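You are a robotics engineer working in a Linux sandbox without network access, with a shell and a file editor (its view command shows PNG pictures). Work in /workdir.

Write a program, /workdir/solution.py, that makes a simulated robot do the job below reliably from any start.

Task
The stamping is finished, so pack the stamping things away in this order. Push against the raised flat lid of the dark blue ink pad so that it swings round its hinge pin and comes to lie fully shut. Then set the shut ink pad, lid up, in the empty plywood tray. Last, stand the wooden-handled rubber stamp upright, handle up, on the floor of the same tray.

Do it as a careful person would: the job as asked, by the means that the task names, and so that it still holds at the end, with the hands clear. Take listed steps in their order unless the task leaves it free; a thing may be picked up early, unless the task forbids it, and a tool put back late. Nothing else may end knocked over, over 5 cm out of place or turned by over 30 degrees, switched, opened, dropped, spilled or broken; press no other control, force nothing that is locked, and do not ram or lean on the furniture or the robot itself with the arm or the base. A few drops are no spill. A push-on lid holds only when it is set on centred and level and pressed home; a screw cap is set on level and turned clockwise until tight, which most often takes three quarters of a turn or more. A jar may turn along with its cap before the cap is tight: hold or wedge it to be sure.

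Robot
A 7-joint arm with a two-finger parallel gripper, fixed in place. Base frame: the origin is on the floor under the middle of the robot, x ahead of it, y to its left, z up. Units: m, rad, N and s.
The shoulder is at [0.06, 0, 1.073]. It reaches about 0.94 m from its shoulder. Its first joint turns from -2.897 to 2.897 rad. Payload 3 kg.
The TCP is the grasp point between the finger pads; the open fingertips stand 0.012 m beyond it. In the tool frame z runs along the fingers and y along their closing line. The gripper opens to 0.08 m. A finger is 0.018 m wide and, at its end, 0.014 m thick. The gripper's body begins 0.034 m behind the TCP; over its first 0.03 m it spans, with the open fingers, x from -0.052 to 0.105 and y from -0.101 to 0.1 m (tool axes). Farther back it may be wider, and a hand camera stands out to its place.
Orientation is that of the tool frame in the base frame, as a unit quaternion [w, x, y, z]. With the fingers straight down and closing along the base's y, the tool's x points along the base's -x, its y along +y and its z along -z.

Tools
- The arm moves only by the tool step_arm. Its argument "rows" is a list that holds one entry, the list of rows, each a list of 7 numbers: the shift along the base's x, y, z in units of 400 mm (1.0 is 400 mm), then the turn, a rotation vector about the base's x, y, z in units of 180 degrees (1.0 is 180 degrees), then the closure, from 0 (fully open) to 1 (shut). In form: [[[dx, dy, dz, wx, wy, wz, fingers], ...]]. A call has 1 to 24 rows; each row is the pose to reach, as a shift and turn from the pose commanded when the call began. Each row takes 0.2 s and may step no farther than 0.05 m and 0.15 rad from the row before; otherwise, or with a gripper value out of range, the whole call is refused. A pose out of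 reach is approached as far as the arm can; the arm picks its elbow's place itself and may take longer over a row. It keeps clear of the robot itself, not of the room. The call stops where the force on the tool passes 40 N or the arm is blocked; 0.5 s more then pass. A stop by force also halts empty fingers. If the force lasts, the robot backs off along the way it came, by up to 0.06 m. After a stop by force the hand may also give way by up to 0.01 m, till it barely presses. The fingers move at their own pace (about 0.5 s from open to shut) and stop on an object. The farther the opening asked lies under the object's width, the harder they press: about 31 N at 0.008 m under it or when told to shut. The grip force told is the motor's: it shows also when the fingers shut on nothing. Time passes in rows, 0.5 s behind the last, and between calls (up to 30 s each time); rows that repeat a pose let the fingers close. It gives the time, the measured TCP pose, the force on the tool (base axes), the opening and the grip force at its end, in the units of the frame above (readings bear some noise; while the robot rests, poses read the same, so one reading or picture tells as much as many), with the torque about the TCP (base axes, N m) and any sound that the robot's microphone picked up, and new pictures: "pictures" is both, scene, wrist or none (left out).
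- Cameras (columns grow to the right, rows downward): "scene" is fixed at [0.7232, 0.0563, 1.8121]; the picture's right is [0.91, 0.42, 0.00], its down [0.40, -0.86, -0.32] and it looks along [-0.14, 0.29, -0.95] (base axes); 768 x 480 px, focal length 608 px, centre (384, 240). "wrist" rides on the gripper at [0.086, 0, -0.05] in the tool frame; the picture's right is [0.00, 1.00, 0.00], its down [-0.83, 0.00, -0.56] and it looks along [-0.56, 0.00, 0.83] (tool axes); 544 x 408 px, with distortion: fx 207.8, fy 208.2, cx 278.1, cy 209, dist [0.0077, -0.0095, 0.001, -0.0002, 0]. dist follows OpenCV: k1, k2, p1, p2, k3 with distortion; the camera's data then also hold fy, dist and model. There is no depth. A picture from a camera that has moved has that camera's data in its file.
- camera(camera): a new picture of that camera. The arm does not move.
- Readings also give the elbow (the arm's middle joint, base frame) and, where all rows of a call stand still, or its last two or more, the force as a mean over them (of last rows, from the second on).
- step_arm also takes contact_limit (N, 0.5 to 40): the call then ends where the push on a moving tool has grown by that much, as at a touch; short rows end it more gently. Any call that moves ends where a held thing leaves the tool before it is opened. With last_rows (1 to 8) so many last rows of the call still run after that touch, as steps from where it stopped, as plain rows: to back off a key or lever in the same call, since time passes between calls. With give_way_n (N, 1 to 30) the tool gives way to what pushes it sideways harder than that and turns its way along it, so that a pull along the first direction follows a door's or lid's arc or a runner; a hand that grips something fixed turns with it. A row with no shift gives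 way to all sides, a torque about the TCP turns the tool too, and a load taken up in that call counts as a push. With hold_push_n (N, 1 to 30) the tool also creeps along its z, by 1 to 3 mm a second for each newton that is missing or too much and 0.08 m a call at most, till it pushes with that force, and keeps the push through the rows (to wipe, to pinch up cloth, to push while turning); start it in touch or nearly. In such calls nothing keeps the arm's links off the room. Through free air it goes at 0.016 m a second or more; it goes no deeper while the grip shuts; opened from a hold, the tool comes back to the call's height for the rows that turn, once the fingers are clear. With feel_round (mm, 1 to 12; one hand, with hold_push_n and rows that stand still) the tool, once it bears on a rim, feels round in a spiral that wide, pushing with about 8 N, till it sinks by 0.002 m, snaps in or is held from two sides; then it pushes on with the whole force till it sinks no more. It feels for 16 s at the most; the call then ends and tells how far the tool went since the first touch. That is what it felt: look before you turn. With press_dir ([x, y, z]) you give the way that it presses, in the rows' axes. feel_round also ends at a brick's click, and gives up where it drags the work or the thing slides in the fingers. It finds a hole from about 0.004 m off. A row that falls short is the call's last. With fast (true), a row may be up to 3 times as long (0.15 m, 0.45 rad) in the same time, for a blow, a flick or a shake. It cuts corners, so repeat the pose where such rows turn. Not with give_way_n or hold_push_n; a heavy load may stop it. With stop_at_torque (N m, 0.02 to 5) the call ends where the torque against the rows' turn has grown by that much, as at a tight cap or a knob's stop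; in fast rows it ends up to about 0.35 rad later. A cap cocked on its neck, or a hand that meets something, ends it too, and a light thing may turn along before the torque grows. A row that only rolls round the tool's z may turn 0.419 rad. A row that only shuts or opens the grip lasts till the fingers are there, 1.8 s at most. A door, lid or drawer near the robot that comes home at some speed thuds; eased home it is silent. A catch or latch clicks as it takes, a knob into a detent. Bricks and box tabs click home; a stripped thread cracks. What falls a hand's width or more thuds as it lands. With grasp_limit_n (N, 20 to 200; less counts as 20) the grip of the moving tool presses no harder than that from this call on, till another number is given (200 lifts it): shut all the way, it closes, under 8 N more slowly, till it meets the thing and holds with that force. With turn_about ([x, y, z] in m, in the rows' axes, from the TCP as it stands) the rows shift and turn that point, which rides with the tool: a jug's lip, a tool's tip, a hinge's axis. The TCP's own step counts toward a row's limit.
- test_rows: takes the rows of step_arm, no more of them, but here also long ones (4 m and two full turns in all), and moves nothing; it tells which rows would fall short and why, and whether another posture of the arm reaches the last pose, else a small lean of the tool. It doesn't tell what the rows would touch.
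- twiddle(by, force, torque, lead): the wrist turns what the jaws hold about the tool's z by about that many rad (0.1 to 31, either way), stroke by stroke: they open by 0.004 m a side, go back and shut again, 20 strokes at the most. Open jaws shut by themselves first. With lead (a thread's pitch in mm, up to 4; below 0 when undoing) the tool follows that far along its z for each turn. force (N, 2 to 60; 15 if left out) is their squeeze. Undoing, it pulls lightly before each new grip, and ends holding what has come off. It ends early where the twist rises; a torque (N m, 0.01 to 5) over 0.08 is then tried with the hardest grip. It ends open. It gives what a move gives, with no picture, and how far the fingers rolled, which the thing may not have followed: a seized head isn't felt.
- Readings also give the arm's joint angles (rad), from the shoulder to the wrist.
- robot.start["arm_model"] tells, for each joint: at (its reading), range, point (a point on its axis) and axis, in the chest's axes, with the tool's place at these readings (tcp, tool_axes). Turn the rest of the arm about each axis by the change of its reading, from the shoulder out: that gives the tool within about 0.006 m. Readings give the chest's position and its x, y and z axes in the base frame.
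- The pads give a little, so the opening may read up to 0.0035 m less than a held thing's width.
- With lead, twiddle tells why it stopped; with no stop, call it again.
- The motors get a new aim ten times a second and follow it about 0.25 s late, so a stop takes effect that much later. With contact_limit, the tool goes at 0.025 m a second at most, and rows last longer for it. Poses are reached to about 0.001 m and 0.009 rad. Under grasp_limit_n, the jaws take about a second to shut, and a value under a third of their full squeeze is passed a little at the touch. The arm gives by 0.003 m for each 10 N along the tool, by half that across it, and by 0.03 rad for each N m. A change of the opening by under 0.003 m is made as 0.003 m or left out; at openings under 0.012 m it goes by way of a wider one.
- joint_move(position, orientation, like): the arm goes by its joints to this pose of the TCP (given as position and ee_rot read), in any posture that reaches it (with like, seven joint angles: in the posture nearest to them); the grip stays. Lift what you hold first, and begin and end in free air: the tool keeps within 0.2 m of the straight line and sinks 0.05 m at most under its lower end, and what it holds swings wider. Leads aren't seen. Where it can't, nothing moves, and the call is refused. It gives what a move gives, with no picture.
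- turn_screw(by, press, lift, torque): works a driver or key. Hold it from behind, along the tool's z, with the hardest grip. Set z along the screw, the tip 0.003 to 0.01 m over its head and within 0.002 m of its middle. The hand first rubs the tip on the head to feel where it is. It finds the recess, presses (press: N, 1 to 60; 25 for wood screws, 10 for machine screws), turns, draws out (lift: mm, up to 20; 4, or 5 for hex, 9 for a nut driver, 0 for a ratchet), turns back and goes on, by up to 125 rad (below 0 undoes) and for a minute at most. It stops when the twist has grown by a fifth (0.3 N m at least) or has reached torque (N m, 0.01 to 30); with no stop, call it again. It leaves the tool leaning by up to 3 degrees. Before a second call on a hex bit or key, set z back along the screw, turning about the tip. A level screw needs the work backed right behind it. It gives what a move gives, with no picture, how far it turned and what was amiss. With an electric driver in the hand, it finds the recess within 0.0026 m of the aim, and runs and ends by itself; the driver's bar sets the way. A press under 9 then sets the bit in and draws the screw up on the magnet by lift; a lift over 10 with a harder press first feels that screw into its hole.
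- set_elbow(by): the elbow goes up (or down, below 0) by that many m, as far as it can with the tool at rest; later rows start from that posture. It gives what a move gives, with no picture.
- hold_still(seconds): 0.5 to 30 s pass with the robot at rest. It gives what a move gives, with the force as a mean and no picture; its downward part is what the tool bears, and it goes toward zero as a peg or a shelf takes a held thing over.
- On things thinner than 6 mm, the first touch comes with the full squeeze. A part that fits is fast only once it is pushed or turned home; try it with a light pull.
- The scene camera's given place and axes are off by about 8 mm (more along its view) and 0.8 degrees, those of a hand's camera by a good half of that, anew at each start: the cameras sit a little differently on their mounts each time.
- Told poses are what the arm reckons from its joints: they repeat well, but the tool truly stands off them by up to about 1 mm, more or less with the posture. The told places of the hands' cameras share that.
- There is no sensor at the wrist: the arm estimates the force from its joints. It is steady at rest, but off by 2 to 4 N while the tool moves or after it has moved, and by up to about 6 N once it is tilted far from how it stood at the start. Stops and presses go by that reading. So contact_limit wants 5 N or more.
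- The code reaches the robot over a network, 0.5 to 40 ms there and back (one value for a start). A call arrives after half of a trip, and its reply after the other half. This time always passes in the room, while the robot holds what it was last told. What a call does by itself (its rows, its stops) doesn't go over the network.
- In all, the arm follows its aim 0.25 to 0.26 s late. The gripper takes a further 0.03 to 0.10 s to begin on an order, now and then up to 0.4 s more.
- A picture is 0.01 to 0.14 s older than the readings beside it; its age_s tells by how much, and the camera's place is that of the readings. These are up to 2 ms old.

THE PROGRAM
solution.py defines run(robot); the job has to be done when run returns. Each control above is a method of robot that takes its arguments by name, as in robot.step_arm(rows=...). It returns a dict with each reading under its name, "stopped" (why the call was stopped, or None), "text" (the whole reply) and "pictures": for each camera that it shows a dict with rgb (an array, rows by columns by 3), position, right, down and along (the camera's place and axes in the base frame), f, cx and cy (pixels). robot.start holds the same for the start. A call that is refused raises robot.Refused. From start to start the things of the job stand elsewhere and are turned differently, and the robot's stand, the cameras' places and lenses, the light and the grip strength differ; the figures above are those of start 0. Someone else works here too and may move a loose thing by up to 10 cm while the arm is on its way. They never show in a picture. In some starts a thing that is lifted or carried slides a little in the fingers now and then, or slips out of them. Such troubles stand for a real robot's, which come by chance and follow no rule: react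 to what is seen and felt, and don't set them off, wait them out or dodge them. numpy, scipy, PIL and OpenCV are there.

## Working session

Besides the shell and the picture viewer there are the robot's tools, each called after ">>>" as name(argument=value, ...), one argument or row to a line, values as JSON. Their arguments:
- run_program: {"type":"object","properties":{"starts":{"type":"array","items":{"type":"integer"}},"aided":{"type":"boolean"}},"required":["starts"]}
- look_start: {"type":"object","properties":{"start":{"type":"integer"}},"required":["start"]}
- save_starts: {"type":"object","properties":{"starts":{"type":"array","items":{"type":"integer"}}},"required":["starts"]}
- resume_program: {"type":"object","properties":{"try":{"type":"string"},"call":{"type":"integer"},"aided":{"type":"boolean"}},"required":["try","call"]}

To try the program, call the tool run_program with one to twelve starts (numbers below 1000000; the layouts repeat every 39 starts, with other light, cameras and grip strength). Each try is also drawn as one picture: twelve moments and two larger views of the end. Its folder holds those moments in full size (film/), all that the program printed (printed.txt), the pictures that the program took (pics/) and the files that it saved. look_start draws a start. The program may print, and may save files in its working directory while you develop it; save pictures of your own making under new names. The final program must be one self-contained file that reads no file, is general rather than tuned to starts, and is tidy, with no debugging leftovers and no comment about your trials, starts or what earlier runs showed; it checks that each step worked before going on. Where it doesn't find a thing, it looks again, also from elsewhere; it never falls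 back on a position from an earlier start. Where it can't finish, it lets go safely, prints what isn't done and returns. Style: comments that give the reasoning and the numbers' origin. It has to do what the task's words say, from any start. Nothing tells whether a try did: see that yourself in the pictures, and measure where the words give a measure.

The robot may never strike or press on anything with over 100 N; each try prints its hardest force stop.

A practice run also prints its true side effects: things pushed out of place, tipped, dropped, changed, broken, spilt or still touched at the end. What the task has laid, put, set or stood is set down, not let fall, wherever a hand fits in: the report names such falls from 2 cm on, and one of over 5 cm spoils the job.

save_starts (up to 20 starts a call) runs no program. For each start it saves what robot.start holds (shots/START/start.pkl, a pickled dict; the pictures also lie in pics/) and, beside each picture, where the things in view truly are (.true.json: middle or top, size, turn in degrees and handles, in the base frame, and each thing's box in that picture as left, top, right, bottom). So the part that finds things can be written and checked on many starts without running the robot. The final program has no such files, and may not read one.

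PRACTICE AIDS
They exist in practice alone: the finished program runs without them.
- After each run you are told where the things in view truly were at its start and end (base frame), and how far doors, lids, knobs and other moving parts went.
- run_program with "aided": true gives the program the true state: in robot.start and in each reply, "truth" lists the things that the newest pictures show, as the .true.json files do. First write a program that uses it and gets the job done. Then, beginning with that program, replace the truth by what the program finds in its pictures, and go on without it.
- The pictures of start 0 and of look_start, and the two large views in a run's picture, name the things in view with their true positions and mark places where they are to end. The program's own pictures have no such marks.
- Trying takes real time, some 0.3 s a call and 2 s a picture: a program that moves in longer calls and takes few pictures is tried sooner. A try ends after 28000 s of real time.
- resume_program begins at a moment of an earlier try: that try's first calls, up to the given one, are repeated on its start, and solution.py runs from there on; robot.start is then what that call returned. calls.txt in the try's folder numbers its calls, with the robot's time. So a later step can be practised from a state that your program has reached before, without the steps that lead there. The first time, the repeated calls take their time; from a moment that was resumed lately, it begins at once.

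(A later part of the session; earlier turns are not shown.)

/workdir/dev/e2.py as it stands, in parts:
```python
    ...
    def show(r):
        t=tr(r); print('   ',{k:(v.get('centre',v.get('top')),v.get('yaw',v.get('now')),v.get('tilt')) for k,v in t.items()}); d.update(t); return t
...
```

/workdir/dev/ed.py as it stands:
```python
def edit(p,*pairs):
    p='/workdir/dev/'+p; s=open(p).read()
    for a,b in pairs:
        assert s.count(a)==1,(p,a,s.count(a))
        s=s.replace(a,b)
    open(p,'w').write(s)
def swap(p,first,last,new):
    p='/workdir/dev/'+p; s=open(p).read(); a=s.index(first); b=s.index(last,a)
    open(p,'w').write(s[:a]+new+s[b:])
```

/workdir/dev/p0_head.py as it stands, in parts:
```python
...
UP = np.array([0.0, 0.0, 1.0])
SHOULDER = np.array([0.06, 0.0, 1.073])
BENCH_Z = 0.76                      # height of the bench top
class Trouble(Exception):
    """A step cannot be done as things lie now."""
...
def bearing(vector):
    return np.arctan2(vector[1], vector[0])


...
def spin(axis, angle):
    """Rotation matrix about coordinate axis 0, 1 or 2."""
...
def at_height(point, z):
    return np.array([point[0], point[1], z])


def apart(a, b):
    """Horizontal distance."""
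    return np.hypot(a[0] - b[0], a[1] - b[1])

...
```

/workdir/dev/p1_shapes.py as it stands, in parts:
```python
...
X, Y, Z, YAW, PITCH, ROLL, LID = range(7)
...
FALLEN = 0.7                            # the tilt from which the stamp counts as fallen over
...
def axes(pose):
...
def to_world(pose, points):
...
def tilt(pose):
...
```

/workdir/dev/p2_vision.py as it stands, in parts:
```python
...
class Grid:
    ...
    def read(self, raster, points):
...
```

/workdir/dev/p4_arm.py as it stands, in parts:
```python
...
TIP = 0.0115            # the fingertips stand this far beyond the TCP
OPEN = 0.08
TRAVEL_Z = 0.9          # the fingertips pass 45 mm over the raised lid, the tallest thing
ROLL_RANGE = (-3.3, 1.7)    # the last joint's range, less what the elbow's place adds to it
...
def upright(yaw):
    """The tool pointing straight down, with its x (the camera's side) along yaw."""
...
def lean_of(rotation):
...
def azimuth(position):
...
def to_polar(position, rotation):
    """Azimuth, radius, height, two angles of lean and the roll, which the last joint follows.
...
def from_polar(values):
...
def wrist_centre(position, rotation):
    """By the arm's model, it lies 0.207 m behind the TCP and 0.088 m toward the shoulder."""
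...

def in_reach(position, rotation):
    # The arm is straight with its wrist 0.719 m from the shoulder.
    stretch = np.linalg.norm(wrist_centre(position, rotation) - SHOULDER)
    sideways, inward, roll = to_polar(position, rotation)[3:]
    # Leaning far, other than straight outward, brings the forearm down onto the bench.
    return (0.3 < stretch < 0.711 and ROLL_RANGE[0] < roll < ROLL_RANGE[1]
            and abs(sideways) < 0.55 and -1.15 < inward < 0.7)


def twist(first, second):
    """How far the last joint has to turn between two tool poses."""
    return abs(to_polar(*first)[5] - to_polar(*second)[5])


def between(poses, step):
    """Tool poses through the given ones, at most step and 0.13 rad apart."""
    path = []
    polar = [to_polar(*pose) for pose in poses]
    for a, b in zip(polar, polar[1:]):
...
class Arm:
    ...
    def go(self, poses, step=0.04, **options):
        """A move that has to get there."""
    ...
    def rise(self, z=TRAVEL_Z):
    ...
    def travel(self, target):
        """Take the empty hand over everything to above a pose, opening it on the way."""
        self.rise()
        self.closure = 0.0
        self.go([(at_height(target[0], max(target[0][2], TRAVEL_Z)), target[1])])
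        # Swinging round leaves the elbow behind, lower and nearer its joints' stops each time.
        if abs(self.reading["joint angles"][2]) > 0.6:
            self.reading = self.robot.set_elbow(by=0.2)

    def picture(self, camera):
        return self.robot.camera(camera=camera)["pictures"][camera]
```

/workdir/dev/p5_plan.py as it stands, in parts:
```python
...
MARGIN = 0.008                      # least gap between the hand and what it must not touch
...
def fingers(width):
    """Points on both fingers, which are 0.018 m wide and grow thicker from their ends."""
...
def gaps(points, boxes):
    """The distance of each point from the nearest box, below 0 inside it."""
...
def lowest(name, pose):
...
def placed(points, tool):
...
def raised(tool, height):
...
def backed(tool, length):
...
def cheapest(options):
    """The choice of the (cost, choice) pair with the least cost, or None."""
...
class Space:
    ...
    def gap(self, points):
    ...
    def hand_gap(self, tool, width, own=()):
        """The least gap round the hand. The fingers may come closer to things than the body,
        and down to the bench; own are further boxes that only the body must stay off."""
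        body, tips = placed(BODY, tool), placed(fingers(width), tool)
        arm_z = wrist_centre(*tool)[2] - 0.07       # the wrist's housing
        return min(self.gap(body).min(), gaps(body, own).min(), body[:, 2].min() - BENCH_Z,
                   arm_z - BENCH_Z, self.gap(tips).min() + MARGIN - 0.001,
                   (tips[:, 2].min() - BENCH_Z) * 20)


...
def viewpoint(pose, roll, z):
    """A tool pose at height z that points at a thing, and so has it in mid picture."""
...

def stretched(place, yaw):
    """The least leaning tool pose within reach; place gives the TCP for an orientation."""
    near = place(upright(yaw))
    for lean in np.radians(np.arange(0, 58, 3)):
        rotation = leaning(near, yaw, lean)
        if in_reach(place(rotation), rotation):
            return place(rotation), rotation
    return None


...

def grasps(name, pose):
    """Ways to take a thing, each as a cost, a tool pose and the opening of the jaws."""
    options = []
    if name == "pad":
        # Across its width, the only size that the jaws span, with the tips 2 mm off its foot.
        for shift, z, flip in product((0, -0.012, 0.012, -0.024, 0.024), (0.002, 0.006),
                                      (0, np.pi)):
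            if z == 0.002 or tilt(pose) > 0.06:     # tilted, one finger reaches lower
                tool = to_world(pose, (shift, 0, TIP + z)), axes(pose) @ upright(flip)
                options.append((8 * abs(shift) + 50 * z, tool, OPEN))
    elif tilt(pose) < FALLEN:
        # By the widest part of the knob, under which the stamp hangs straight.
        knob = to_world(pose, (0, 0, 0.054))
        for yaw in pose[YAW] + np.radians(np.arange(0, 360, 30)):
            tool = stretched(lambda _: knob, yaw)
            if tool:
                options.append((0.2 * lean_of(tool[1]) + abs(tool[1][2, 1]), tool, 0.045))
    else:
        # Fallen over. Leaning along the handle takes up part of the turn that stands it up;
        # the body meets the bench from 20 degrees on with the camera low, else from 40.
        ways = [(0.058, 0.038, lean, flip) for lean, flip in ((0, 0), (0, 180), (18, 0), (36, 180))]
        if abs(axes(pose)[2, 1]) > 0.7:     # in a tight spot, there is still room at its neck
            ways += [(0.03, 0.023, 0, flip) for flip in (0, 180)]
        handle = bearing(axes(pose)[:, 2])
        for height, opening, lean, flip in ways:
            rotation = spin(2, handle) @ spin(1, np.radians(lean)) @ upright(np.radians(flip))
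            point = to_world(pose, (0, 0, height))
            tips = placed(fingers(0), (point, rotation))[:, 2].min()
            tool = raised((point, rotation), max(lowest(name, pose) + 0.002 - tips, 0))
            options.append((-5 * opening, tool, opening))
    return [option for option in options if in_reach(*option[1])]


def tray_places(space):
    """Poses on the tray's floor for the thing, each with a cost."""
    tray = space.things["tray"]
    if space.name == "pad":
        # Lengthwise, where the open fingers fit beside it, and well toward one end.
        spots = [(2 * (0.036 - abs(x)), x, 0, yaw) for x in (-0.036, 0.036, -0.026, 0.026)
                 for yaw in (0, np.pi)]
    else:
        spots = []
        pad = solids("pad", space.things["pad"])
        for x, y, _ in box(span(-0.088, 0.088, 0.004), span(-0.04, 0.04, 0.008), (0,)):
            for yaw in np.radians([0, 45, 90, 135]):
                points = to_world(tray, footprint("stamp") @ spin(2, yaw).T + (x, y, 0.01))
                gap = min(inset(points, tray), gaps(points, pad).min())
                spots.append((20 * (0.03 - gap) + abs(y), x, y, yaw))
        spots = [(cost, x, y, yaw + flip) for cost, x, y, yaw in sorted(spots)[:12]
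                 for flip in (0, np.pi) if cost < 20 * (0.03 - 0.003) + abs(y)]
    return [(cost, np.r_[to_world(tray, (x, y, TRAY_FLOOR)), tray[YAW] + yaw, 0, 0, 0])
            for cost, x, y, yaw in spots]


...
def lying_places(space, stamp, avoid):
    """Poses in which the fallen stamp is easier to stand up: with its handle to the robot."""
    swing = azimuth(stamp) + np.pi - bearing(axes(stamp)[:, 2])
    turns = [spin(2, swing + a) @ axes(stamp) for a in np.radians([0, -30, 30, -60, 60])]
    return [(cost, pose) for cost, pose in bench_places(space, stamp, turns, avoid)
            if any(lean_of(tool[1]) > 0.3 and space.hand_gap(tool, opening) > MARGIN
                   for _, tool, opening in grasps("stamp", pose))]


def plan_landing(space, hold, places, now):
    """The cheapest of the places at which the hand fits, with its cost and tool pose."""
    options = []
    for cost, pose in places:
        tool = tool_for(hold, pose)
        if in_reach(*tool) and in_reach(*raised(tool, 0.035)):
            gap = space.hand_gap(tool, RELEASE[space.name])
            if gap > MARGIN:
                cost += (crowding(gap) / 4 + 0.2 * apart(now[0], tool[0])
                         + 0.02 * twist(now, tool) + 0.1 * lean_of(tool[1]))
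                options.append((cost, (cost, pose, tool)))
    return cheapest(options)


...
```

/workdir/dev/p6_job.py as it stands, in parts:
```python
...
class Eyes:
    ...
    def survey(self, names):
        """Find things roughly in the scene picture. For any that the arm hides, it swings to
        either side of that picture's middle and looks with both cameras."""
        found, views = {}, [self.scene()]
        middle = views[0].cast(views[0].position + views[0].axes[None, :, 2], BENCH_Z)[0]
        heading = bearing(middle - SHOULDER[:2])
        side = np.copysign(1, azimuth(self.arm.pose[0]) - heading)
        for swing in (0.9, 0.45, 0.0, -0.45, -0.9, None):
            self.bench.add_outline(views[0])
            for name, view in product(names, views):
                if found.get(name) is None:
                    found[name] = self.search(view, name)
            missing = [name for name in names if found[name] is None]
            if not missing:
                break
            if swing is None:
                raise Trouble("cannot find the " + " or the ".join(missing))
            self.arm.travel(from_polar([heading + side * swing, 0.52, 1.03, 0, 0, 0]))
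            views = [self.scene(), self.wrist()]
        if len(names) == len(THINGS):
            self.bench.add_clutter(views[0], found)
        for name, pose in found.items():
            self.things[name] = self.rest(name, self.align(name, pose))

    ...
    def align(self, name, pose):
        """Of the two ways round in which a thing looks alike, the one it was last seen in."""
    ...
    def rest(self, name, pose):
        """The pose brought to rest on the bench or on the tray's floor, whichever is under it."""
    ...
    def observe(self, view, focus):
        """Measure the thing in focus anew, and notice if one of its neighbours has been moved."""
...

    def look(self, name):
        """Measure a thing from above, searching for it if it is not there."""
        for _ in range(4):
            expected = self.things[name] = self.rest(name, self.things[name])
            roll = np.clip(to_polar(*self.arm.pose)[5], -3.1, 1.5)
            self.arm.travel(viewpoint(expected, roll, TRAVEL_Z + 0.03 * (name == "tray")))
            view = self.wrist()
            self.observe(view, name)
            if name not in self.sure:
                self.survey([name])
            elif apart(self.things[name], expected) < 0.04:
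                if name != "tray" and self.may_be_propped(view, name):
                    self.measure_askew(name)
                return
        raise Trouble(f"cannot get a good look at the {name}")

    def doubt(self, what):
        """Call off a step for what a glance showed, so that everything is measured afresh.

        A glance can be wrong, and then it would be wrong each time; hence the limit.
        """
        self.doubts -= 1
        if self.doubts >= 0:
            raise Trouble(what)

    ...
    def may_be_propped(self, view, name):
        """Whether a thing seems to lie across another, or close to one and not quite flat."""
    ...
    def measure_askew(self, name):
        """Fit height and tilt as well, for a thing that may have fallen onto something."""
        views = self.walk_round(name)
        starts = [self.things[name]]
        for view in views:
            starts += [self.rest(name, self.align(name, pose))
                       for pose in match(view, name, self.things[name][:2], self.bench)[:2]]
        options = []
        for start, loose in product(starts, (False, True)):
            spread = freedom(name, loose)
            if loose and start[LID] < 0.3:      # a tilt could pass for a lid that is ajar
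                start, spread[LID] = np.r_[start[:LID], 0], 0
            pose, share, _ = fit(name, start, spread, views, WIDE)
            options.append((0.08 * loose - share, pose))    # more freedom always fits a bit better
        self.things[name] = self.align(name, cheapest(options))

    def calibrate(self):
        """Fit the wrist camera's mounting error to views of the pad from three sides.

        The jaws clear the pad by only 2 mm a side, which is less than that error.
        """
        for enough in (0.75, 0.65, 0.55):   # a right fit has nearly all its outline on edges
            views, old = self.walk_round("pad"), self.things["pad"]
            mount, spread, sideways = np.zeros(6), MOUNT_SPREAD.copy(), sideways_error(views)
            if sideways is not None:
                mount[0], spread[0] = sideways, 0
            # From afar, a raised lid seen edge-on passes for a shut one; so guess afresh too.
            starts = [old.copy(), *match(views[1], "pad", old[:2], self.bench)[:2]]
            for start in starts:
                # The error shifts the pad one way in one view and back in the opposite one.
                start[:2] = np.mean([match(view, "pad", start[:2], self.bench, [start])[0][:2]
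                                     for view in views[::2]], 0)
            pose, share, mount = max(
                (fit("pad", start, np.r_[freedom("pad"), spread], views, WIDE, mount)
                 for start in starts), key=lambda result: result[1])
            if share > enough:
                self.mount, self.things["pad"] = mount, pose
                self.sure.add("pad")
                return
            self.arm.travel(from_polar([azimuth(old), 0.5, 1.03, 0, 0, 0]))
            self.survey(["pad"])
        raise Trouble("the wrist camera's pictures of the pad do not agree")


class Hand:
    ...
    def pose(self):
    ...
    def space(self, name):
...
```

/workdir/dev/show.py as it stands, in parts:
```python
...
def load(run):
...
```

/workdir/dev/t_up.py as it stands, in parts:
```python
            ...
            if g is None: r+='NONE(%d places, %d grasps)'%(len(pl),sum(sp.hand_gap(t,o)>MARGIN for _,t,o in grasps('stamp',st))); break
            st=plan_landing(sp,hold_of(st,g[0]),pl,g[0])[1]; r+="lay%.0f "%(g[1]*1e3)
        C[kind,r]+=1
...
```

```bash
cd /workdir && sed -n 268,310p runs/012_start106/log.txt | grep -v "     fit" | cut -c1-150; sed -n 157,160p runs/012_start106/calls.txt | cut -c1-300; cat dev/show.py
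```

```text
   #157 t240.3 step n14 p[-0.2882  0.3876  1.0246] lean0 rho-0.10 q1.66,0.23 F[0.5 2.4 0.5] w0.0799  
! survey: the arm fell short
! look: the arm fell short
> empty
> look tray
   #158 t243.2 step n12 p[0.0238 0.5969 0.9295] lean0 rho-0.10 q0.99,0.28 F[0.7 1.7 0.9] w0.0799  
   #159 t244.6 set_ n0 p[0.0231 0.5965 0.93  ] lean0 rho-0.10 q0.52,0.06 F[-0.2  1.5  0.8] w0.0799  
  obs#160 tray(0.023 0.595 0.760 y49 t0) E[0.0 -0.8 0.0 y-0.0] unsure: stamp pad
> look stamp
   #161 t246.3 step n3 p[0.0526 0.5317 0.8997] lean0 rho-0.10 q0.53,0.04 F[0.6 2.6 1.2] w0.0799  
  obs#162 stamp(0.052 0.532 0.760 y136 t0) E[-34.3 19.3 -8.0 y3.9 T26] unsure: stamp pad
   #164 t250.8 step n12 p[-0.2996  0.3757  1.0301] lean0 rho0.00 q1.68,0.39 F[1.3 2.2 1. ] w0.0799  
   #165 t251.6 set_ n0 p[-0.2995  0.376   1.0301] lean0 rho0.00 q1.68,0.39 F[1.3 2.2 0.9] w0.0799  
   #168 t254.1 step n7 p[-0.1004  0.4945  1.0306] lean0 rho-0.00 q1.69,0.42 F[-1.1  1.1  1. ] w0.0799  
   #169 t255.4 set_ n0 p[-0.1012  0.4943  1.0307] lean0 rho-0.00 q1.83,0.14 F[ 1.1  4.  -0.3] w0.0799  
   #172 t258.1 step n7 p[0.1313 0.5154 1.0297] lean0 rho-0.00 q1.72,0.21 F[0.9 2.8 0.3] w0.0799  
   #173 t259.1 set_ n0 p[0.1315 0.5155 1.0297] lean0 rho-0.00 q1.82,0.12 F[1.3 2.6 0. ] w0.0799  
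   #176 t261.6 step n7 p[0.3481 0.4328 1.0296] lean0 rho-0.00 q1.75,0.21 F[-1.2  1.1  1.2] w0.0799  
   #177 t262.5 set_ n0 p[0.3481 0.4329 1.0296] lean0 rho-0.00 q1.87,0.12 F[0.5 0.7 1.1] w0.0799  
  survey stamp(0.071 0.527 0.760 y132 t0) E[-14.7 14.0 -8.0 y-0.1 T26]
   #180 t265.9 step n10 p[0.0703 0.5276 0.8996] lean0 rho0.01 q2.26,-0.28 F[0.5 0.8 1. ] w0.0799  
   #181 t266.9 set_ n0 p[0.0707 0.5275 0.8999] lean0 rho0.01 q2.46,-0.19 F[1.6 2.2 0.8] w0.0799  
  obs#182 stamp(0.071 0.527 0.760 y132 t0) E[-14.7 14.0 -8.0 y-0.1 T26] unsure: stamp pad
   #184 t269.6 step n12 p[-0.192   0.4574  0.987 ] lean0 rho-0.00 q2.46,-0.02 F[0.6 1.5 0. ] w0.0799  
! survey: the arm fell short
! look: the arm fell short
> empty
> look tray
   #185 t271.8 step n8 p[0.0239 0.5951 0.9302] lean0 rho-0.01 q2.35,-0.28 F[1.7 1.7 0.5] w0.0799  
   #186 t272.8 set_ n0 p[0.0235 0.5949 0.9301] lean0 rho-0.01 q2.49,-0.22 F[-0.3  1.9  1. ] w0.0799  
157 240.3 s step_arm
158 243.2 s step_arm
159 244.6 s set_elbow
160 244.6 s camera
import sys,pickle
exec(open('/workdir/dev/mod.py').read())
def load(run):
    P=pickle.load(open(glob.glob('/workdir/runs/'+run+'/pics.pkl')[0],'rb'))
    L=open(glob.glob('/workdir/runs/'+run+'/log.txt')[0]).read()
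    import re
    m=re.search(r'mount \[([^\]]*)\]',L); mount=np.array(m.group(1).split(),float) if m else np.zeros(6)
    return {p[0]:p for p in P},mount
def view_of(p,mount):
    return View(p[2],hand_silhouette(p[3]),np.array([0,.043,.09]),mount) if p[1]=='wrist' else View(p[2],[])
if __name__=='__main__':
    P,mount=load(sys.argv[1]); ims=[]
    for n in sys.argv[2:]:
        p=P[int(n)]; v=view_of(p,mount)
        tr={k:x for k,x in p[4].items()}
        im=draw(v,list(tr.items()),1.5); cv2.putText(im,n,(5,20),0,.7,(0,0,255),2); ims.append(cv2.resize(im,(816,612)))
    if len(ims)%2: ims.append(ims[-1]*0)
    cv2.imwrite('/workdir/z.png',np.vstack([np.hstack(ims[i:i+2]) for i in range(0,len(ims),2)]))
```

```bash
cd /workdir && for s in 115 116; do echo == $s; awk '/INJECT drop/{f=1} f' runs/012_start$s/log.txt | grep  "obs#\|ASKEW\|survey\|INJ" | grep -v "tray(\|pad(" | cut -c1-130 | sed -n 1,16p; done
```

```text
== 115
== 116
INJECT drop stamp gap -0.040
  obs#78 stamp(0.152 0.567 0.765 y140 t0) E[48.8 -13.8 14.0 y-26.2 T111] unsure: stamp pad
  survey stamp(0.145 0.584 0.778 y-95 t90) E[41.6 2.7 27.0 y-80.9 T111]
  obs#84 stamp(0.145 0.584 0.778 y-95 t90) E[41.6 2.7 27.0 y-80.9 T111] unsure: stamp pad
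  survey stamp(0.145 0.584 0.778 y-95 t90) E[41.8 3.0 27.0 y-80.8 T111]
  obs#90 stamp(0.145 0.584 0.778 y-95 t90) E[41.8 3.0 27.0 y-80.8 T111] unsure: stamp pad
  survey stamp(0.130 0.597 0.778 y-84 t90) E[27.1 16.5 27.0 y-69.8 T111]
  obs#96 stamp(0.130 0.597 0.778 y-84 t90) E[27.1 16.5 27.0 y-69.8 T111] unsure: stamp pad
  survey stamp(0.145 0.583 0.778 y-95 t90) E[42.3 2.4 27.0 y-81.2 T111]
  obs#104 stamp(0.145 0.583 0.778 y-95 t90) E[42.3 2.4 27.0 y-81.2 T111] unsure: stamp pad
  survey stamp(0.130 0.597 0.778 y-84 t90) E[27.4 16.2 27.0 y-70.0 T111]
  obs#110 stamp(0.130 0.597 0.778 y-84 t90) E[27.4 16.2 27.0 y-70.0 T111] unsure: stamp pad
  survey stamp(0.146 0.583 0.778 y-95 t90) E[43.3 2.3 27.0 y-81.2 T111]
  obs#116 stamp(0.141 0.593 0.778 y-83 t90) E[37.7 11.9 27.0 y-69.3 T111] unsure: pad
  ASKEW stamp(0.135 0.573 0.798 y165 t110) E[32.2 -8.5 47.1 y-1.0 T111]
  obs#128 stamp(0.136 0.573 0.798 y164 t110) E[32.6 -8.3 47.1 y-2.1 T111] unsure: pad
```

```bash
cd /workdir && python3 - <<'E'
import glob,re
for d in sorted(glob.glob('runs/0*')):
    try: L=open(d+'/log.txt').read()
    except: continue
    q=[float(x) for x in re.findall(r' q(-?[\d.]+),',L)]
    if q and max(map(abs,q))>1.0 and d>'runs/005': print(d[5:],'%.2f'%max(q,key=abs),'n>1.2:',sum(abs(x)>1.2 for x in q),'surveys',L.count('  survey'),end=' ; ')
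E
python3 -c "
import pickle;s=pickle.load(open('shots/0/start.pkl','rb'));print(s['arm_model'])"; grep -v "     fit" runs/012_start115/log.txt | grep -A8 -m1 "slipped" | cut -c1-130;  grep "obs#.*stamp(" runs/012_start115/log.txt | tail -2
```

```text
005_start14 3.00 n>1.2: 54 surveys 1 ; 005_start8 3.00 n>1.2: 113 surveys 1 ; 006_start25 -2.05 n>1.2: 10 surveys 2 ; 006_start28 1.25 n>1.2: 8 surveys 1 ; 006_start35 1.04 n>1.2: 0 surveys 1 ; 009_start99 1.15 n>1.2: 0 surveys 1 ; 011_start110 -1.28 n>1.2: 8 surveys 1 ; 012_start106 2.86 n>1.2: 68 surveys 3 ; 012_start111 -1.19 n>1.2: 0 surveys 1 ; {'at': [-0.12846, -0.43267, -0.19809, 2.68868, -0.10891, 0.88069, -0.23963], 'range': [[-2.86234, 2.86234], [-1.72788, 1.72788], [-2.86234, 2.86234], [0.10472, 3.03687], [-2.86234, 2.86234], [-0.57596, 3.12414], [-3.64774, 2.07694]], 'point': [[0.06, 0.0, 0.0], [0.06, 0.0, 0.0], [-0.0714, 0.017, 0.2869], [-0.0007, -0.0085, 0.3208], [0.3356, -0.1, 0.1397], [0.3356, -0.1, 0.1397], [0.4211, -0.121, 0.0327]], 'axis': [[0.0, 0.0, 1.0], [0.1281, 0.9918, 0.0], [-0.4159, 0.0537, 0.9078], [0.3028, 0.9495, 0.0825], [0.7492, -0.1836, -0.6364], [0.2369, 0.9715, -0.0014], [-0.0001, -0.0014, -1.0]], 'slides': [False, False, False, False, False, False, False], 'tcp': [0.4211, -0.1212, -0.0673], 'tool_axes': [[-1.0, -0.0005, 0.0001], [-0.0005, 1.0, -0.0014], [-0.0001, -0.0014, -1.0]]}
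! pack_stamp: the stamp slipped out of the fingers
> empty
> look tray
   #63 t100.8 step n3 p[0.3321 0.7569 0.9001] lean3 rho-0.06 q0.01,-0.06 F[0.8 1.3 0.4] w0.0000  
   #64 t103.3 step n10 p[0.0462 0.6132 0.9295] lean0 rho-0.06 q0.18,0.01 F[1.9 1.5 0.1] w0.0801  
  obs#65 tray(0.046 0.614 0.760 y18 t0) E[-1.1 -0.3 0.0 y0.2] unsure: stamp pad
> look stamp
   #66 t105.9 step n10 p[0.3292 0.7481 0.8998] lean4 rho-0.06 q0.03,-0.05 F[1.1 2.1 0.3] w0.0801  
  obs#67 stamp(0.313 0.771 0.773 y-130 t90) E[25.7 -23.2 35.0 y-0.1 T90] unsure: pad
  obs#145 stamp(0.312 0.770 0.773 y-130 t90) E[25.3 -23.5 35.0 y0.1 T90] unsure: pad
  obs#151 stamp(0.313 0.770 0.773 y-130 t90) E[25.6 -23.6 35.0 y0.1 T90] unsure: pad
```

View /workdir/runs/012_start115/film.png

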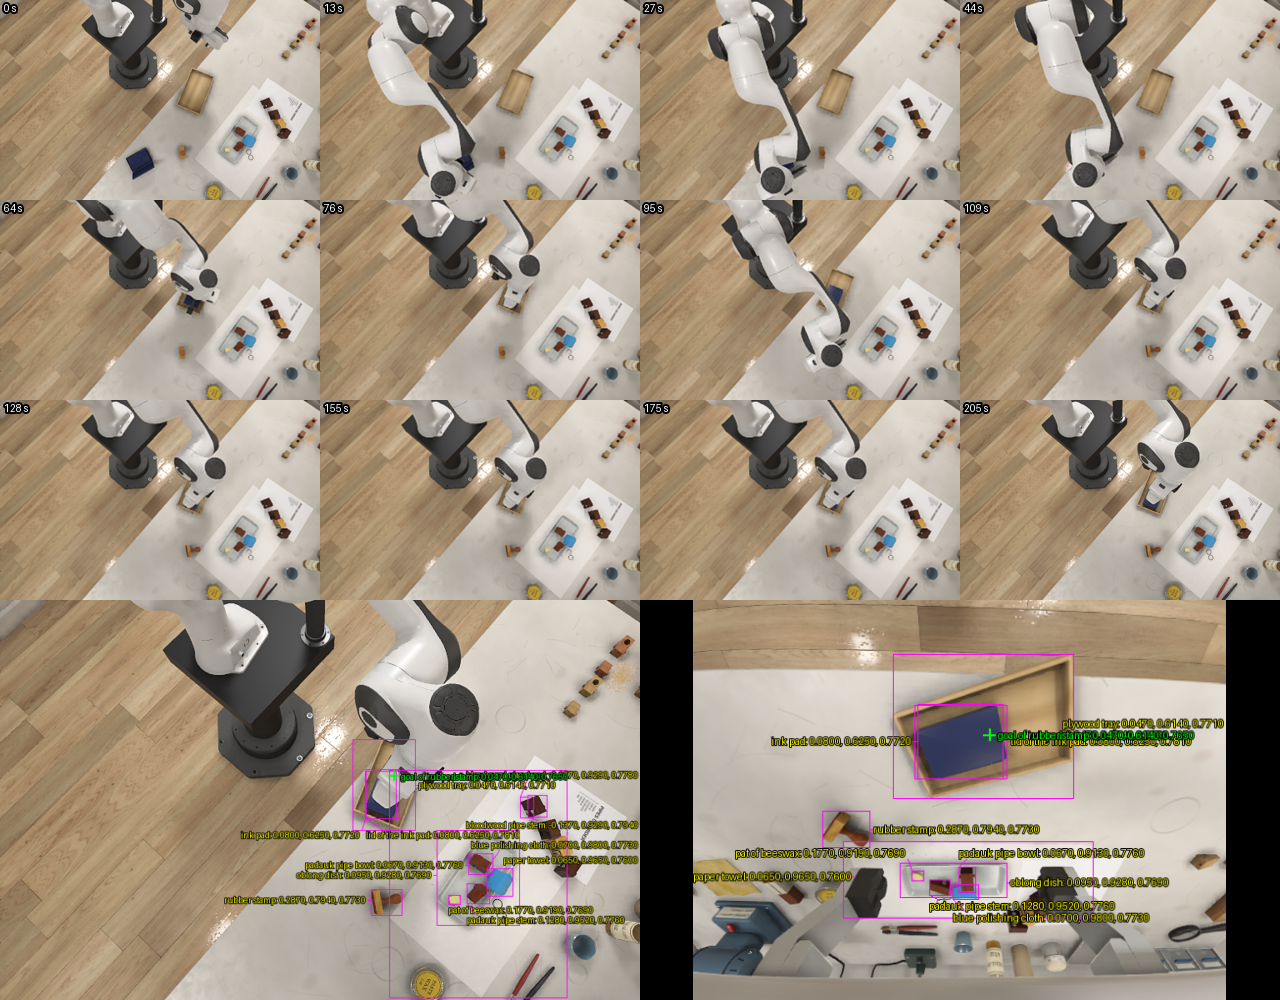

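```bash
cd /workdir && grep -v "     fit" runs/012_start115/log.txt | grep -B4 -m1 "slipped" | cut -c1-170; echo; grep -v "     fit" runs/012_start106/log.txt | grep -B4 -m1 "slipped" | cut -c1-170; grep "gapes.*True" runs/012_*/log.txt | cut -c1-140; echo; grep -v "     fit" runs/012_start114/log.txt | grep -B5 -A12 -m1 "left the tool" | cut -c1-170;  grep -v "     fit" runs/012_start114/log.txt | grep -B7 -A9 -m1 "met something" | cut -c1-170
```

```text
   #59 t94.9 step n3 p[0.332  0.7555 0.8363] lean3 rho-0.07 q0.01,-0.07 F[1.2 1.5 0.6] w0.0451  
   #60 t96.8 step n7 p[0.3317 0.7565 0.8138] lean3 rho-0.06 q0.00,-0.06 F[0.6 1.8 0.4] w0.0451 6 
   #61 t98.1 step n3 p[0.3317 0.7565 0.8139] lean3 rho-0.06 q0.00,-0.06 F[0.8 2.1 0.3] w0.0238  
   #62 t99.7 step n4 p[0.3319 0.7569 0.8587] lean3 rho-0.06 q0.01,-0.06 F[1.2 1.4 0.2] w0.0000  r 4: the held thing left the tool
! pack_stamp: the stamp slipped out of the fingers

   #20 t30.2 step n3 p[0.4036 0.5355 0.8136] lean0 rho-2.29 q0.20,-2.15 F[-0.1  1.7  0.6] w0.0241  
> put
   #21 t31.6 step n4 p[0.4032 0.5353 0.8597] lean0 rho-2.29 q0.20,-2.18 F[0.2 1.4 0.3] w0.0241  
   #22 t33.1 step n13 p[0.4712 0.5401 0.8586] lean0 rho-2.37 q0.20,-2.27 F[ 0.3  2.6 -0.3] w0.0000  r 6: the held thing left the tool
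! put: the stamp slipped out of the fingers
runs/012_start106/log.txt:  gapes#68 True pad(0.205 0.588 0.796 y39 t0 l0.0) E[-0.2 -0.7 4.7 y-0.5 L6.0 T4]
runs/012_start111/log.txt:  gapes#41 True pad(0.300 0.537 0.796 y92 t0 l0.0) E[-0.1 1.7 0.6 y-0.1 L2.4 T2]
runs/012_start114/log.txt:  gapes#44 True pad(0.510 0.371 0.796 y-26 t0 l0.0) E[1.7 -2.0 1.3 y0.7 L2.7 T2]

> straddle stamp
   #108 t160.6 step n3 p[0.6662 0.322  0.8364] lean0 rho-0.21 q-0.02,-0.22 F[-3.1  0.7  0.5] w0.0447  
   #109 t162.5 step n7 p[0.6661 0.3222 0.8139] lean0 rho-0.21 q-0.02,-0.22 F[-0.7  0.8  1.2] w0.0447 6 
   #110 t163.8 step n3 p[0.6661 0.3222 0.814 ] lean0 rho-0.21 q-0.02,-0.22 F[-0.1  1.3  1. ] w0.0239  
   #111 t165.2 step n4 p[0.6655 0.322  0.8587] lean0 rho-0.21 q-0.02,-0.22 F[-0.9 -0.4 -1.3] w0.0239  
   #112 t166.7 step n7 p[0.6235 0.355  0.8588] lean0 rho-0.29 q0.02,-0.28 F[-0.2 -0.3 -0.4] w0.0000  r 5: the held thing left the tool
! pack_stamp: stopped in row 5: the held thing left the tool; the commanded pose is now the measured one
> empty
> put
   #113 t167.7 step n2 p[0.6236 0.3549 0.8589] lean0 rho-0.29 q0.02,-0.28 F[ 0.1 -0.3 -0.5] w0.0000  
! put: the stamp slipped out of the fingers
> look tray
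   #114 t168.8 step n3 p[0.6234 0.3552 0.9   ] lean0 rho-0.29 q0.02,-0.28 F[-1.7  0.  -0.1] w0.0000  
   #115 t171.3 step n10 p[0.3386 0.4964 0.931 ] lean0 rho-0.29 q0.26,-0.22 F[ 0.2  1.4 -0.4] w0.0798  
  obs#116 tray(0.340 0.496 0.760 y145 t0) E[1.8 -1.1 0.0 y0.5] unsure: stamp pad
> look stamp
   #117 t173.9 step n10 p[0.624  0.3548 0.8997] lean0 rho-0.29 q0.02,-0.28 F[-2.8  0.3  0. ] w0.0798  
  obs#118 stamp(0.647 0.322 0.773 y-23 t90) E[16.5 31.1 35.0 y0.2 T90] unsure: pad
   #139 t210.4 step n20 p[0.6448 0.3098 0.8534] lean48 rho-2.25 q-0.51,-2.08 F[-0.8 -1.4  0.3] w0.0238  
   #140 t211.9 step n9 p[0.6498 0.3187 0.8619] lean56 rho-2.58 q-0.81,-2.12 F[ 0.3 -1.3 -1. ] w0.0238  
> lower
   #141 t212.6 step n4 p[0.6499 0.3203 0.8634] lean57 rho-2.60 q-0.83,-2.13 F[ 0.1 -0.6 -1.2] w0.0238  
   #142 t213.5 step n14 p[0.65   0.32   0.8607] lean57 rho-2.62 q-0.83,-2.14 F[-0.2 -0.7  0.1] w0.0238 6 
   #143 t214.4 step n14 p[0.6506 0.3206 0.8585] lean58 rho-2.63 q-0.84,-2.15 F[-0.4 -1.3  0.3] w0.0238 6 
   #144 t215.3 step n4 p[0.6506 0.3223 0.8606] lean58 rho-2.67 q-0.90,-2.10 F[-0.5 -1.9 -0.4] w0.0238  
! lower: the stamp met something on its way down
! put: the stamp met something on its way down
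! stand_up: the stamp met something on its way down
! pack_stamp: the stamp met something on its way down
> empty
> put
   #145 t216.3 step n2 p[0.6508 0.3222 0.8671] lean58 rho-2.67 q-0.91,-2.10 F[-0.2 -1.2 -1.1] w0.0238  
   #146 t219.8 step n15 p[0.6964 0.3336 0.8213] lean18 rho-2.75 q0.21,-2.75 F[-2.7 -0.4 -0.4] w0.0238  
> lower
   #147 t220.7 step n2 p[0.6965 0.3334 0.8168] lean18 rho-2.75 q0.21,-2.75 F[-2.2 -1.2 -0.6] w0.0238  
```

```bash
cd /workdir && grep -c "left the tool" runs/00[5-9]*/log.txt runs/01*/log.txt | grep -v ":0" | tr '\n' ' '; ls runs | grep -c start; cat > solution.py <<'E'
import numpy as np
def run(robot):
    s=robot.start; print(s['position'],s['joint angles'],s['elbow'])
    r=robot.test_rows(rows=[[[0,0,-.01*k/.4,0,0,0,1] for k in range(1,6)]]); print({k:v for k,v in r.items() if k!='pictures'})
    r=robot.set_elbow(by=.2); print(r['joint angles'],r['elbow'],r['text'][:200])
    r=robot.test_rows(rows=[[[0,0,-.01*k/.4,0,0,0,1] for k in range(1,6)]]); print(r['text'])
    r=robot.step_arm(rows=[[[0,0,-.004*k/.4,0,0,0,1] for k in range(1,10)]],contact_limit=6); print(r['text'])
E
```

```text
runs/005_start8/log.txt:1 runs/006_start28/log.txt:1 runs/007_start43/log.txt:2 runs/008_start45/log.txt:2 runs/008_start48/log.txt:2 runs/008_start51/log.txt:2 runs/008_start52/log.txt:3 runs/009_start95/log.txt:2 runs/009_start96/log.txt:1 runs/009_start97/log.txt:1 runs/009_start99/log.txt:1 runs/011_start107/log.txt:1 runs/011_start108/log.txt:1 runs/011_start110/log.txt:1 runs/012_start106/log.txt:1 runs/012_start114/log.txt:2 runs/012_start115/log.txt:1 56
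```

>>> resume_program(
  try="012_start114",
  call=142,
)

```text
start 114: the program ran to its end; ended at 215 s after 4 calls; force stops 0; side effects: stamp is still touched; picture: runs/013_start114/film.png
truly, at the start (base frame, m): lid of the ink pad middle [0.755, 0.278, 0.806], turned to 105.0 degrees (shut 0.0, open 180.0); ink pad middle [0.739, 0.232, 0.767], turned -20.0 degrees; plywood tray top [0.336, 0.495, 0.765], turned -35.0 degrees; rubber stamp middle [0.665, 0.323, 0.795], turned 160.0 degrees; plywood tray middle [0.336, 0.495, 0.771], turned -35.0 degrees; padauk pipe bowl middle [0.621, 0.598, 0.776], turned -130.0 degrees
truly, at the end (base frame, m): lid of the ink pad middle [0.368, 0.476, 0.781], turned to -0.0 degrees (shut 0.0, open 180.0); ink pad middle [0.368, 0.476, 0.772], turned -35.0 degrees; plywood tray top [0.338, 0.497, 0.765], turned -35.0 degrees; rubber stamp middle [0.646, 0.324, 0.828], turned -86.0 degrees; pat of beeswax middle [0.704, 0.525, 0.769], turned -80.0 degrees; lid middle [0.891, 0.432, 0.78], turned -33.0 degrees; tin of paste wax middle [0.891, 0.432, 0.77], turned -33.0 degrees; padauk pipe stem middle [0.693, 0.582, 0.776], turned 131.0 degrees; oblong dish middle [0.653, 0.589, 0.769], turned -43.0 degrees; padauk pipe bowl middle [0.621, 0.598, 0.776], turned -130.0 degrees; bar of buffing compound middle [0.962, 0.34, 0.771], turned -31.0 degrees; paper towel middle [0.657, 0.637, 0.76], its own corners [[0.382, 0.714, 0.761], [0.735, 0.361, 0.762], [0.933, 0.559, 0.763], [0.58, 0.912, 0.76]], 100% lying open; blue polishing cloth middle [0.671, 0.643, 0.773], its own corners [[0.636, 0.636, 0.767], [0.678, 0.61, 0.77], [0.703, 0.649, 0.765], [0.664, 0.678, 0.768]], 94% lying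 open; rubber ring middle [0.723, 0.633, 0.762]; rubber ring middle [0.75, 0.639, 0.762]; plywood tray middle [0.338, 0.497, 0.771], turned -35.0 degrees
truly, parts that move: lid of the ink pad turns from 0 (shut) to 180 (open) degrees: 105 at the start, -0 to 105.1 on the way, -0 at the end; switch of the buffer turns from -12 (shut) to 12 (open) degrees: -12 at the start, -12 to -12 on the way, -12 at the end; wheels of the buffer turns from 0 (shut) to 360 (open) degrees: 0 at the start, 0 to 0 on the way, 0 at the end
[0.6499, 0.3198, 0.8607] [1.323, 0.972, -0.834, 2.161, 0.066, -0.572, -2.142] [0.191, 0.268, 1.205]
{'stopped': None, 'text': 'would fall short: row 2, 3, 4, 5 (row 2: joint 6 at its end (1 is at the shoulder); short by 0.012 m and 0.0 rad; another posture of the arm reaches the last pose)', 'would fall short': 'row 2, 3, 4, 5 (row 2: joint 6 at its end (1 is at the shoulder); short by 0.012 m and 0.0 rad; another posture of the arm reaches the last pose)'}
[1.323, 0.97, -0.833, 2.161, 0.066, -0.572, -2.142] [0.191, 0.2681, 1.206] t: 214.3
position: [0.6499, 0.3198, 0.8608]
ee_rot: [-0.093, 0.878, -0.01, 0.469]
contact_force: [0.0, -0.7, -0.1]
moment: [-0.09, -0.03, 0.26]
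width: 0.0238
finger_force: 34.1
joint angles: [1.323, 0
would fall short: row 2, 3, 4, 5 (row 2: joint 6 at its end (1 is at the shoulder); short by 0.012 m and 0.0 rad; another posture of the arm reaches the last pose)
t: 215.4
position: [0.6503, 0.3205, 0.8534]
ee_rot: [-0.093, 0.878, -0.01, 0.469]
contact_force: [-1.0, -1.6, 0.7]
moment: [0.0, 0.11, 0.3]
width: 0.0238
finger_force: 34.1
joint angles: [1.377, 1.052, -0.923, 2.15, -0.051, -0.578, -1.953]
elbow: [0.182, 0.281, 1.186]
out of reach, approached as far as the arm can: row 3 (row 3: joint 6 at its end (1 is at the shoulder); short by 0.005 m and 0.0 rad)
joints allow a turn about the tool's z of: [4.363, -1.92]
chest position: [0.0, 0.0001, 1.073]
chest axes: [[1.0, 0.0, 0.0], [0.0, 1.0, 0.0], [0.0, 0.0, 1.0]]
```

```bash
cd /workdir && python3 - <<'E'
exec(open('/workdir/dev/show.py').read().split("if __name__")[0])
ims=[]
for run,ks in (('012_start116',(78,128)),('012_start106',(155,182))):
    P,m=load(run)
    for k in ks: ims.append(np.asarray(P[k][2]['rgb'])[:,:,::-1].astype(np.uint8))
cv2.imwrite('z.png',np.vstack([np.hstack(ims[:2]),np.hstack(ims[2:])]))
E
```

```text
(no output)
```

View /workdir/z.png

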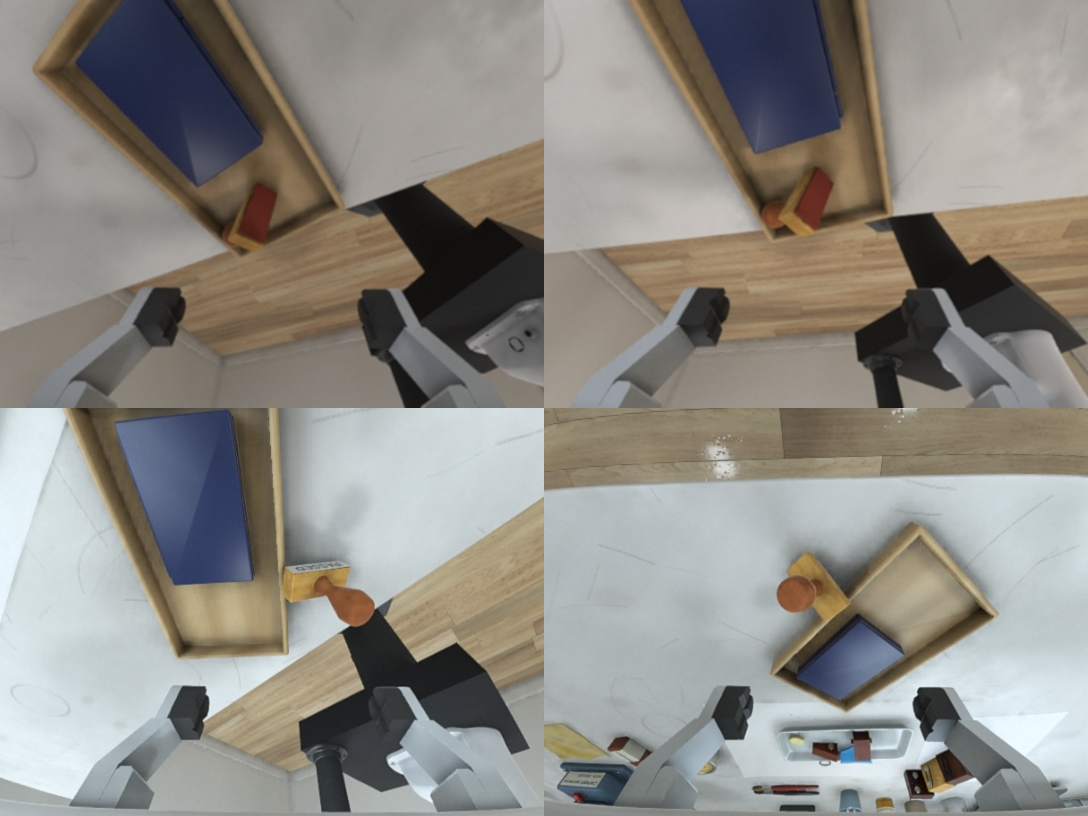

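```bash
cd /workdir && python3 - <<'E'
exec(open('dev/ed.py').read())
swap('p4_arm.py','def in_reach(','def twist(','''def in_reach(position, rotation):
    """Whether the arm, with its elbow up, can put the tool at a pose."""
    wrist = wrist_centre(position, rotation) - SHOULDER
    stretch = np.linalg.norm(wrist)
    if not 0.3 < stretch < 0.711:       # the arm is straight at 0.719 m
        return False
    # The upper arm is 0.327 and the forearm 0.393 m long, and the latter's axis dips 0.21 rad
    # more than its chord. Upward from that axis, the hand bends by 0.576 rad at the most.
    dip = (np.arccos((stretch ** 2 + 0.393 ** 2 - 0.327 ** 2) / (2 * 0.393 * stretch)) + 0.21
           - np.arcsin(wrist[2] / stretch))
    ahead, _, upward = rotation[:, 2] @ spin(2, bearing(wrist)) @ spin(1, dip)
    # With more lean to the side, the last joint no longer follows the roll.
    sideways, _, roll = to_polar(position, rotation)[3:]
    return ((upward < 0 or ahead > np.cos(0.48)) and abs(sideways) < 0.55
            and ROLL_RANGE[0] < roll < ROLL_RANGE[1])


''')
edit('p4_arm.py',
('''        if abs(self.reading["joint angles"][2]) > 0.6:
            self.reading = self.robot.set_elbow(by=0.2)
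''','''        if abs(self.reading["joint angles"][2]) > 0.6:
            self.reading = self.robot.set_elbow(by=0.2)
        if abs(self.reading["joint angles"][2]) > np.pi / 2:    # it went up the wrong way round
            self.rise(1.0)
            heading, *_, roll = to_polar(*self.pose)
            self.reading = self.robot.joint_move(
                position=self.reading["position"], orientation=self.reading["ee_rot"],
                like=[heading, 0.3, 0, 2.0, 0, 0.9, roll])
            self.go([(at_height(target[0], max(target[0][2], TRAVEL_Z)), target[1])])
'''))
edit('p5_plan.py',
('''        arm_z = wrist_centre(*tool)[2] - 0.07       # the wrist's housing
        return min(self.gap(body).min(), gaps(body, own).min(), body[:, 2].min() - BENCH_Z,
                   arm_z - BENCH_Z, self.gap(tips).min() + MARGIN - 0.001,
''','''        # Leaning far brings the housings of the last two joints down as well.
        body = np.vstack([body, wrist_centre(*tool) - 0.07 * UP, backed(tool, 0.2)[0] - 0.06 * UP])
        return min(self.gap(body).min(), gaps(body, own).min(), body[:, 2].min() - BENCH_Z,
                   self.gap(tips).min() + MARGIN - 0.001,
'''))
swap('p5_plan.py',"def grasps(name, pose):","def tray_places",'''def grasps(name, pose):
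    """Ways to take a thing, each as a cost, a tool pose and the opening of the jaws."""
    options = []
    if name == "pad":
        # Across its width, the only size that the jaws span, with the tips 2 mm off its foot.
        for shift, z, flip in product((0, -0.012, 0.012, -0.024, 0.024), (0.002, 0.006),
                                      (0, np.pi)):
            if z == 0.002 or tilt(pose) > 0.06:     # tilted, one finger reaches lower
                tool = to_world(pose, (shift, 0, TIP + z)), axes(pose) @ upright(flip)
                options.append((8 * abs(shift) + 50 * z, tool, OPEN))
    elif tilt(pose) < FALLEN:
        # By the widest part of the knob, under which the stamp hangs straight.
        knob = to_world(pose, (0, 0, 0.054))
        for yaw in pose[YAW] + np.radians(np.arange(0, 360, 30)):
            tool = stretched(lambda _: knob, yaw)
            if tool:
                options.append((0.2 * lean_of(tool[1]) + abs(tool[1][2, 1]), tool, 0.045))
    else:
        options = fallen_grasps(pose)
    return [option for option in options if in_reach(*option[1])]


def fallen_grasps(stamp):
    """The same for the stamp when it has fallen over."""
    handle, knob = bearing(axes(stamp)[:, 2]), (0, 0, 0.058)

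    def place(spot, opening, rotation):
        point = to_world(stamp, spot)
        tips = placed(fingers(opening), (point, rotation))[:, 2].min()
        return point + max(lowest("stamp", stamp) + 0.002 - tips, 0) * UP

    # Leaning along the handle takes up part of the turn that stands it up. The gripper's
    # body meets the bench from 20 degrees on with the camera low, else from 40.
    options = []
    for lean, flip in np.radians([(18, 0), (36, 180)]):
        rotation = spin(2, handle) @ spin(1, lean) @ upright(flip)
        options.append((0, (place(knob, 0.038, rotation), rotation), 0.038))
    # In a tight spot there is still room at its neck or, if it lies on an end, at the other.
    long_side, short_side, _ = axes(stamp)[2]
    other = (((0, 0, 0.03), 0.023) if abs(short_side) > 0.7
             else ((np.copysign(0.018, long_side), 0, 0.01), 0.038))
    for (cost, spot, opening), flip in product([(0, knob, 0.038), (0.1, *other)], (0, np.pi)):
        tool = stretched(lambda rotation: place(spot, opening, rotation), handle + flip)
        if tool and apart_along(tool, to_world(stamp, spot)) < 0.008:
            options.append((cost + lean_of(tool[1]), tool, opening))
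    return options


'''.replace("apart_along(tool, to_world(stamp, spot)) < 0.008:","tool[0][2] - to_world(stamp, spot)[2] < 0.008:     # else only the tips get it"))
edit('p5_plan.py',
('''            if any(lean_of(tool[1]) > 0.3 and space.hand_gap(tool, opening) > MARGIN
''','''            if any(lean_of(tool[1]) > 0.6 and space.hand_gap(tool, opening) > MARGIN
'''),
("        if in_reach(*tool) and in_reach(*raised(tool, 0.035)):",
 "        if lean_of(tool[1]) < 1.15 and in_reach(*tool) and in_reach(*raised(tool, 0.045)):"))
swap('p6_job.py','    def look(self, name):','    def doubt(','''    def look(self, name):
        """Measure a thing from above, searching for it if it is not there."""
        for attempt in range(4):
            expected = self.things[name] = self.rest(name, self.things[name])
            roll = np.clip(to_polar(*self.arm.pose)[5], -3.1, 1.5)
            self.arm.travel(viewpoint(expected, roll, TRAVEL_Z + 0.03 * (name == "tray")))
            view = self.wrist()
            self.observe(view, name)
            if apart(self.things[name], expected) > 0.04:
                continue
            if name != "tray" and (attempt or name in self.sure) and self.may_be_propped(view, name):
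                self.measure_askew(name)
            if name in self.sure:
                return
            self.survey([name])
        self.sure.discard(name)
        raise Trouble(f"cannot get a good look at the {name}")

''')
edit('p6_job.py',
('''            options.append((0.08 * loose - share, pose))    # more freedom always fits a bit better
        self.things[name] = self.align(name, cheapest(options))
''','''            if share > 0.45:        # more freedom always fits a bit better
                options.append((0.08 * loose - share, pose))
        if options:
            self.things[name] = self.align(name, cheapest(options))
            self.sure.add(name)
'''),
("from_polar([heading + side * swing, 0.52, 1.03, 0, 0, 0])","lookout(heading + side * swing)"),
("from_polar([azimuth(old), 0.5, 1.03, 0, 0, 0])","lookout(azimuth(old))"))
edit('p5_plan.py',('def stretched(','''def lookout(heading):
    """A tool pose with a wide view of the bench, yet far enough out for a steady elbow."""
    return from_polar([heading, 0.6, 1.0, 0, 0, 0])


def stretched('''))
E
grep -h "n3 share" runs/011*/log.txt runs/012*/log.txt | grep -v "L10" | awk '{print $2,$5}' | sort | uniq -c | awk '{printf "%s %s(%s) ",$2,$3,$1}'; echo; sed -i 's/r+="lay%.0f "%(g\[1\]\*1e3)/r+="lay "/; s/r+=.stand%.0f.%np.degrees(lean_of(g\[1\]))/r+="stand%.0f%s"%(np.degrees(lean_of(g[1])),"in" if to_polar(*t)[4]>0 else "out")/; s/r+=.NONE(%d places, %d grasps).%(len(pl),/r+="NONE(%d places, %d grasps)"%(len(pl)>0,/' dev/t_up.py;  (python3 dev/t_up.py 1 > /tmp/up.txt 2>&1 &) ; python3 dev/t_plan.py | grep -i "none\|lean[45]" | cut -c1-150; sleep 50; cat /tmp/up.txt
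```

```text
pad 0.25(1) pad 0.26(1) pad 0.27(5) pad 0.28(2) pad 0.31(3) pad 0.32(3) pad 0.35(1) pad 0.37(1) pad 0.38(8) pad 0.39(8) pad 0.40(1) pad 0.41(4) pad 0.42(3) pad 0.46(4) pad 0.47(9) pad 0.48(3) pad 0.49(25) pad 0.50(12) pad 0.51(15) pad 0.52(2) pad 0.69(7) pad 0.70(2) pad 0.71(12) pad 0.74(1) pad 0.76(15) pad 0.77(2) pad 0.80(7) pad 0.81(7) pad 0.83(7) pad 0.84(1) pad 0.85(8) pad 0.86(14) pad 0.87(4) pad 0.88(7) pad 0.89(10) pad 0.90(37) pad 0.91(5) pad 0.92(11) pad 0.96(7) pad 0.97(18) pad 0.98(5) pad 0.99(10) stamp 0.05(1) stamp 0.10(2) stamp 0.11(1) stamp 0.12(2) stamp 0.13(1) stamp 0.15(3) stamp 0.16(2) stamp 0.18(4) stamp 0.19(2) stamp 0.20(4) stamp 0.21(3) stamp 0.22(4) stamp 0.23(2) stamp 0.24(1) stamp 0.25(5) stamp 0.26(7) stamp 0.27(1) stamp 0.28(1) stamp 0.31(1) stamp 0.32(1) stamp 0.33(1) stamp 0.34(1) stamp 0.35(1) stamp 0.39(1) stamp 0.48(1) stamp 0.51(1) stamp 0.66(1) stamp 0.68(1) stamp 0.70(4) stamp 0.76(4) stamp 0.79(4) stamp 0.80(5) stamp 0.83(7) 
 0 r0.83 push lean45 rho   2 al  0 2.0s | slide 0.07 0.3s | grasp   0 place -36 climb 36 via 0.49/0.47 0.3s | st lean 0 [61. -4.] 0.6s
28 r0.70 push NONE 1.7s 0.0s | grasp NONE 0.0s | st lean 0 [61.  4.] 0.5s
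35 r0.74 push lean 6 rho-161 al  0 0.2s 0.0s | grasp NONE 0.0s | st lean 0 [61.  4.] 0.6s
```

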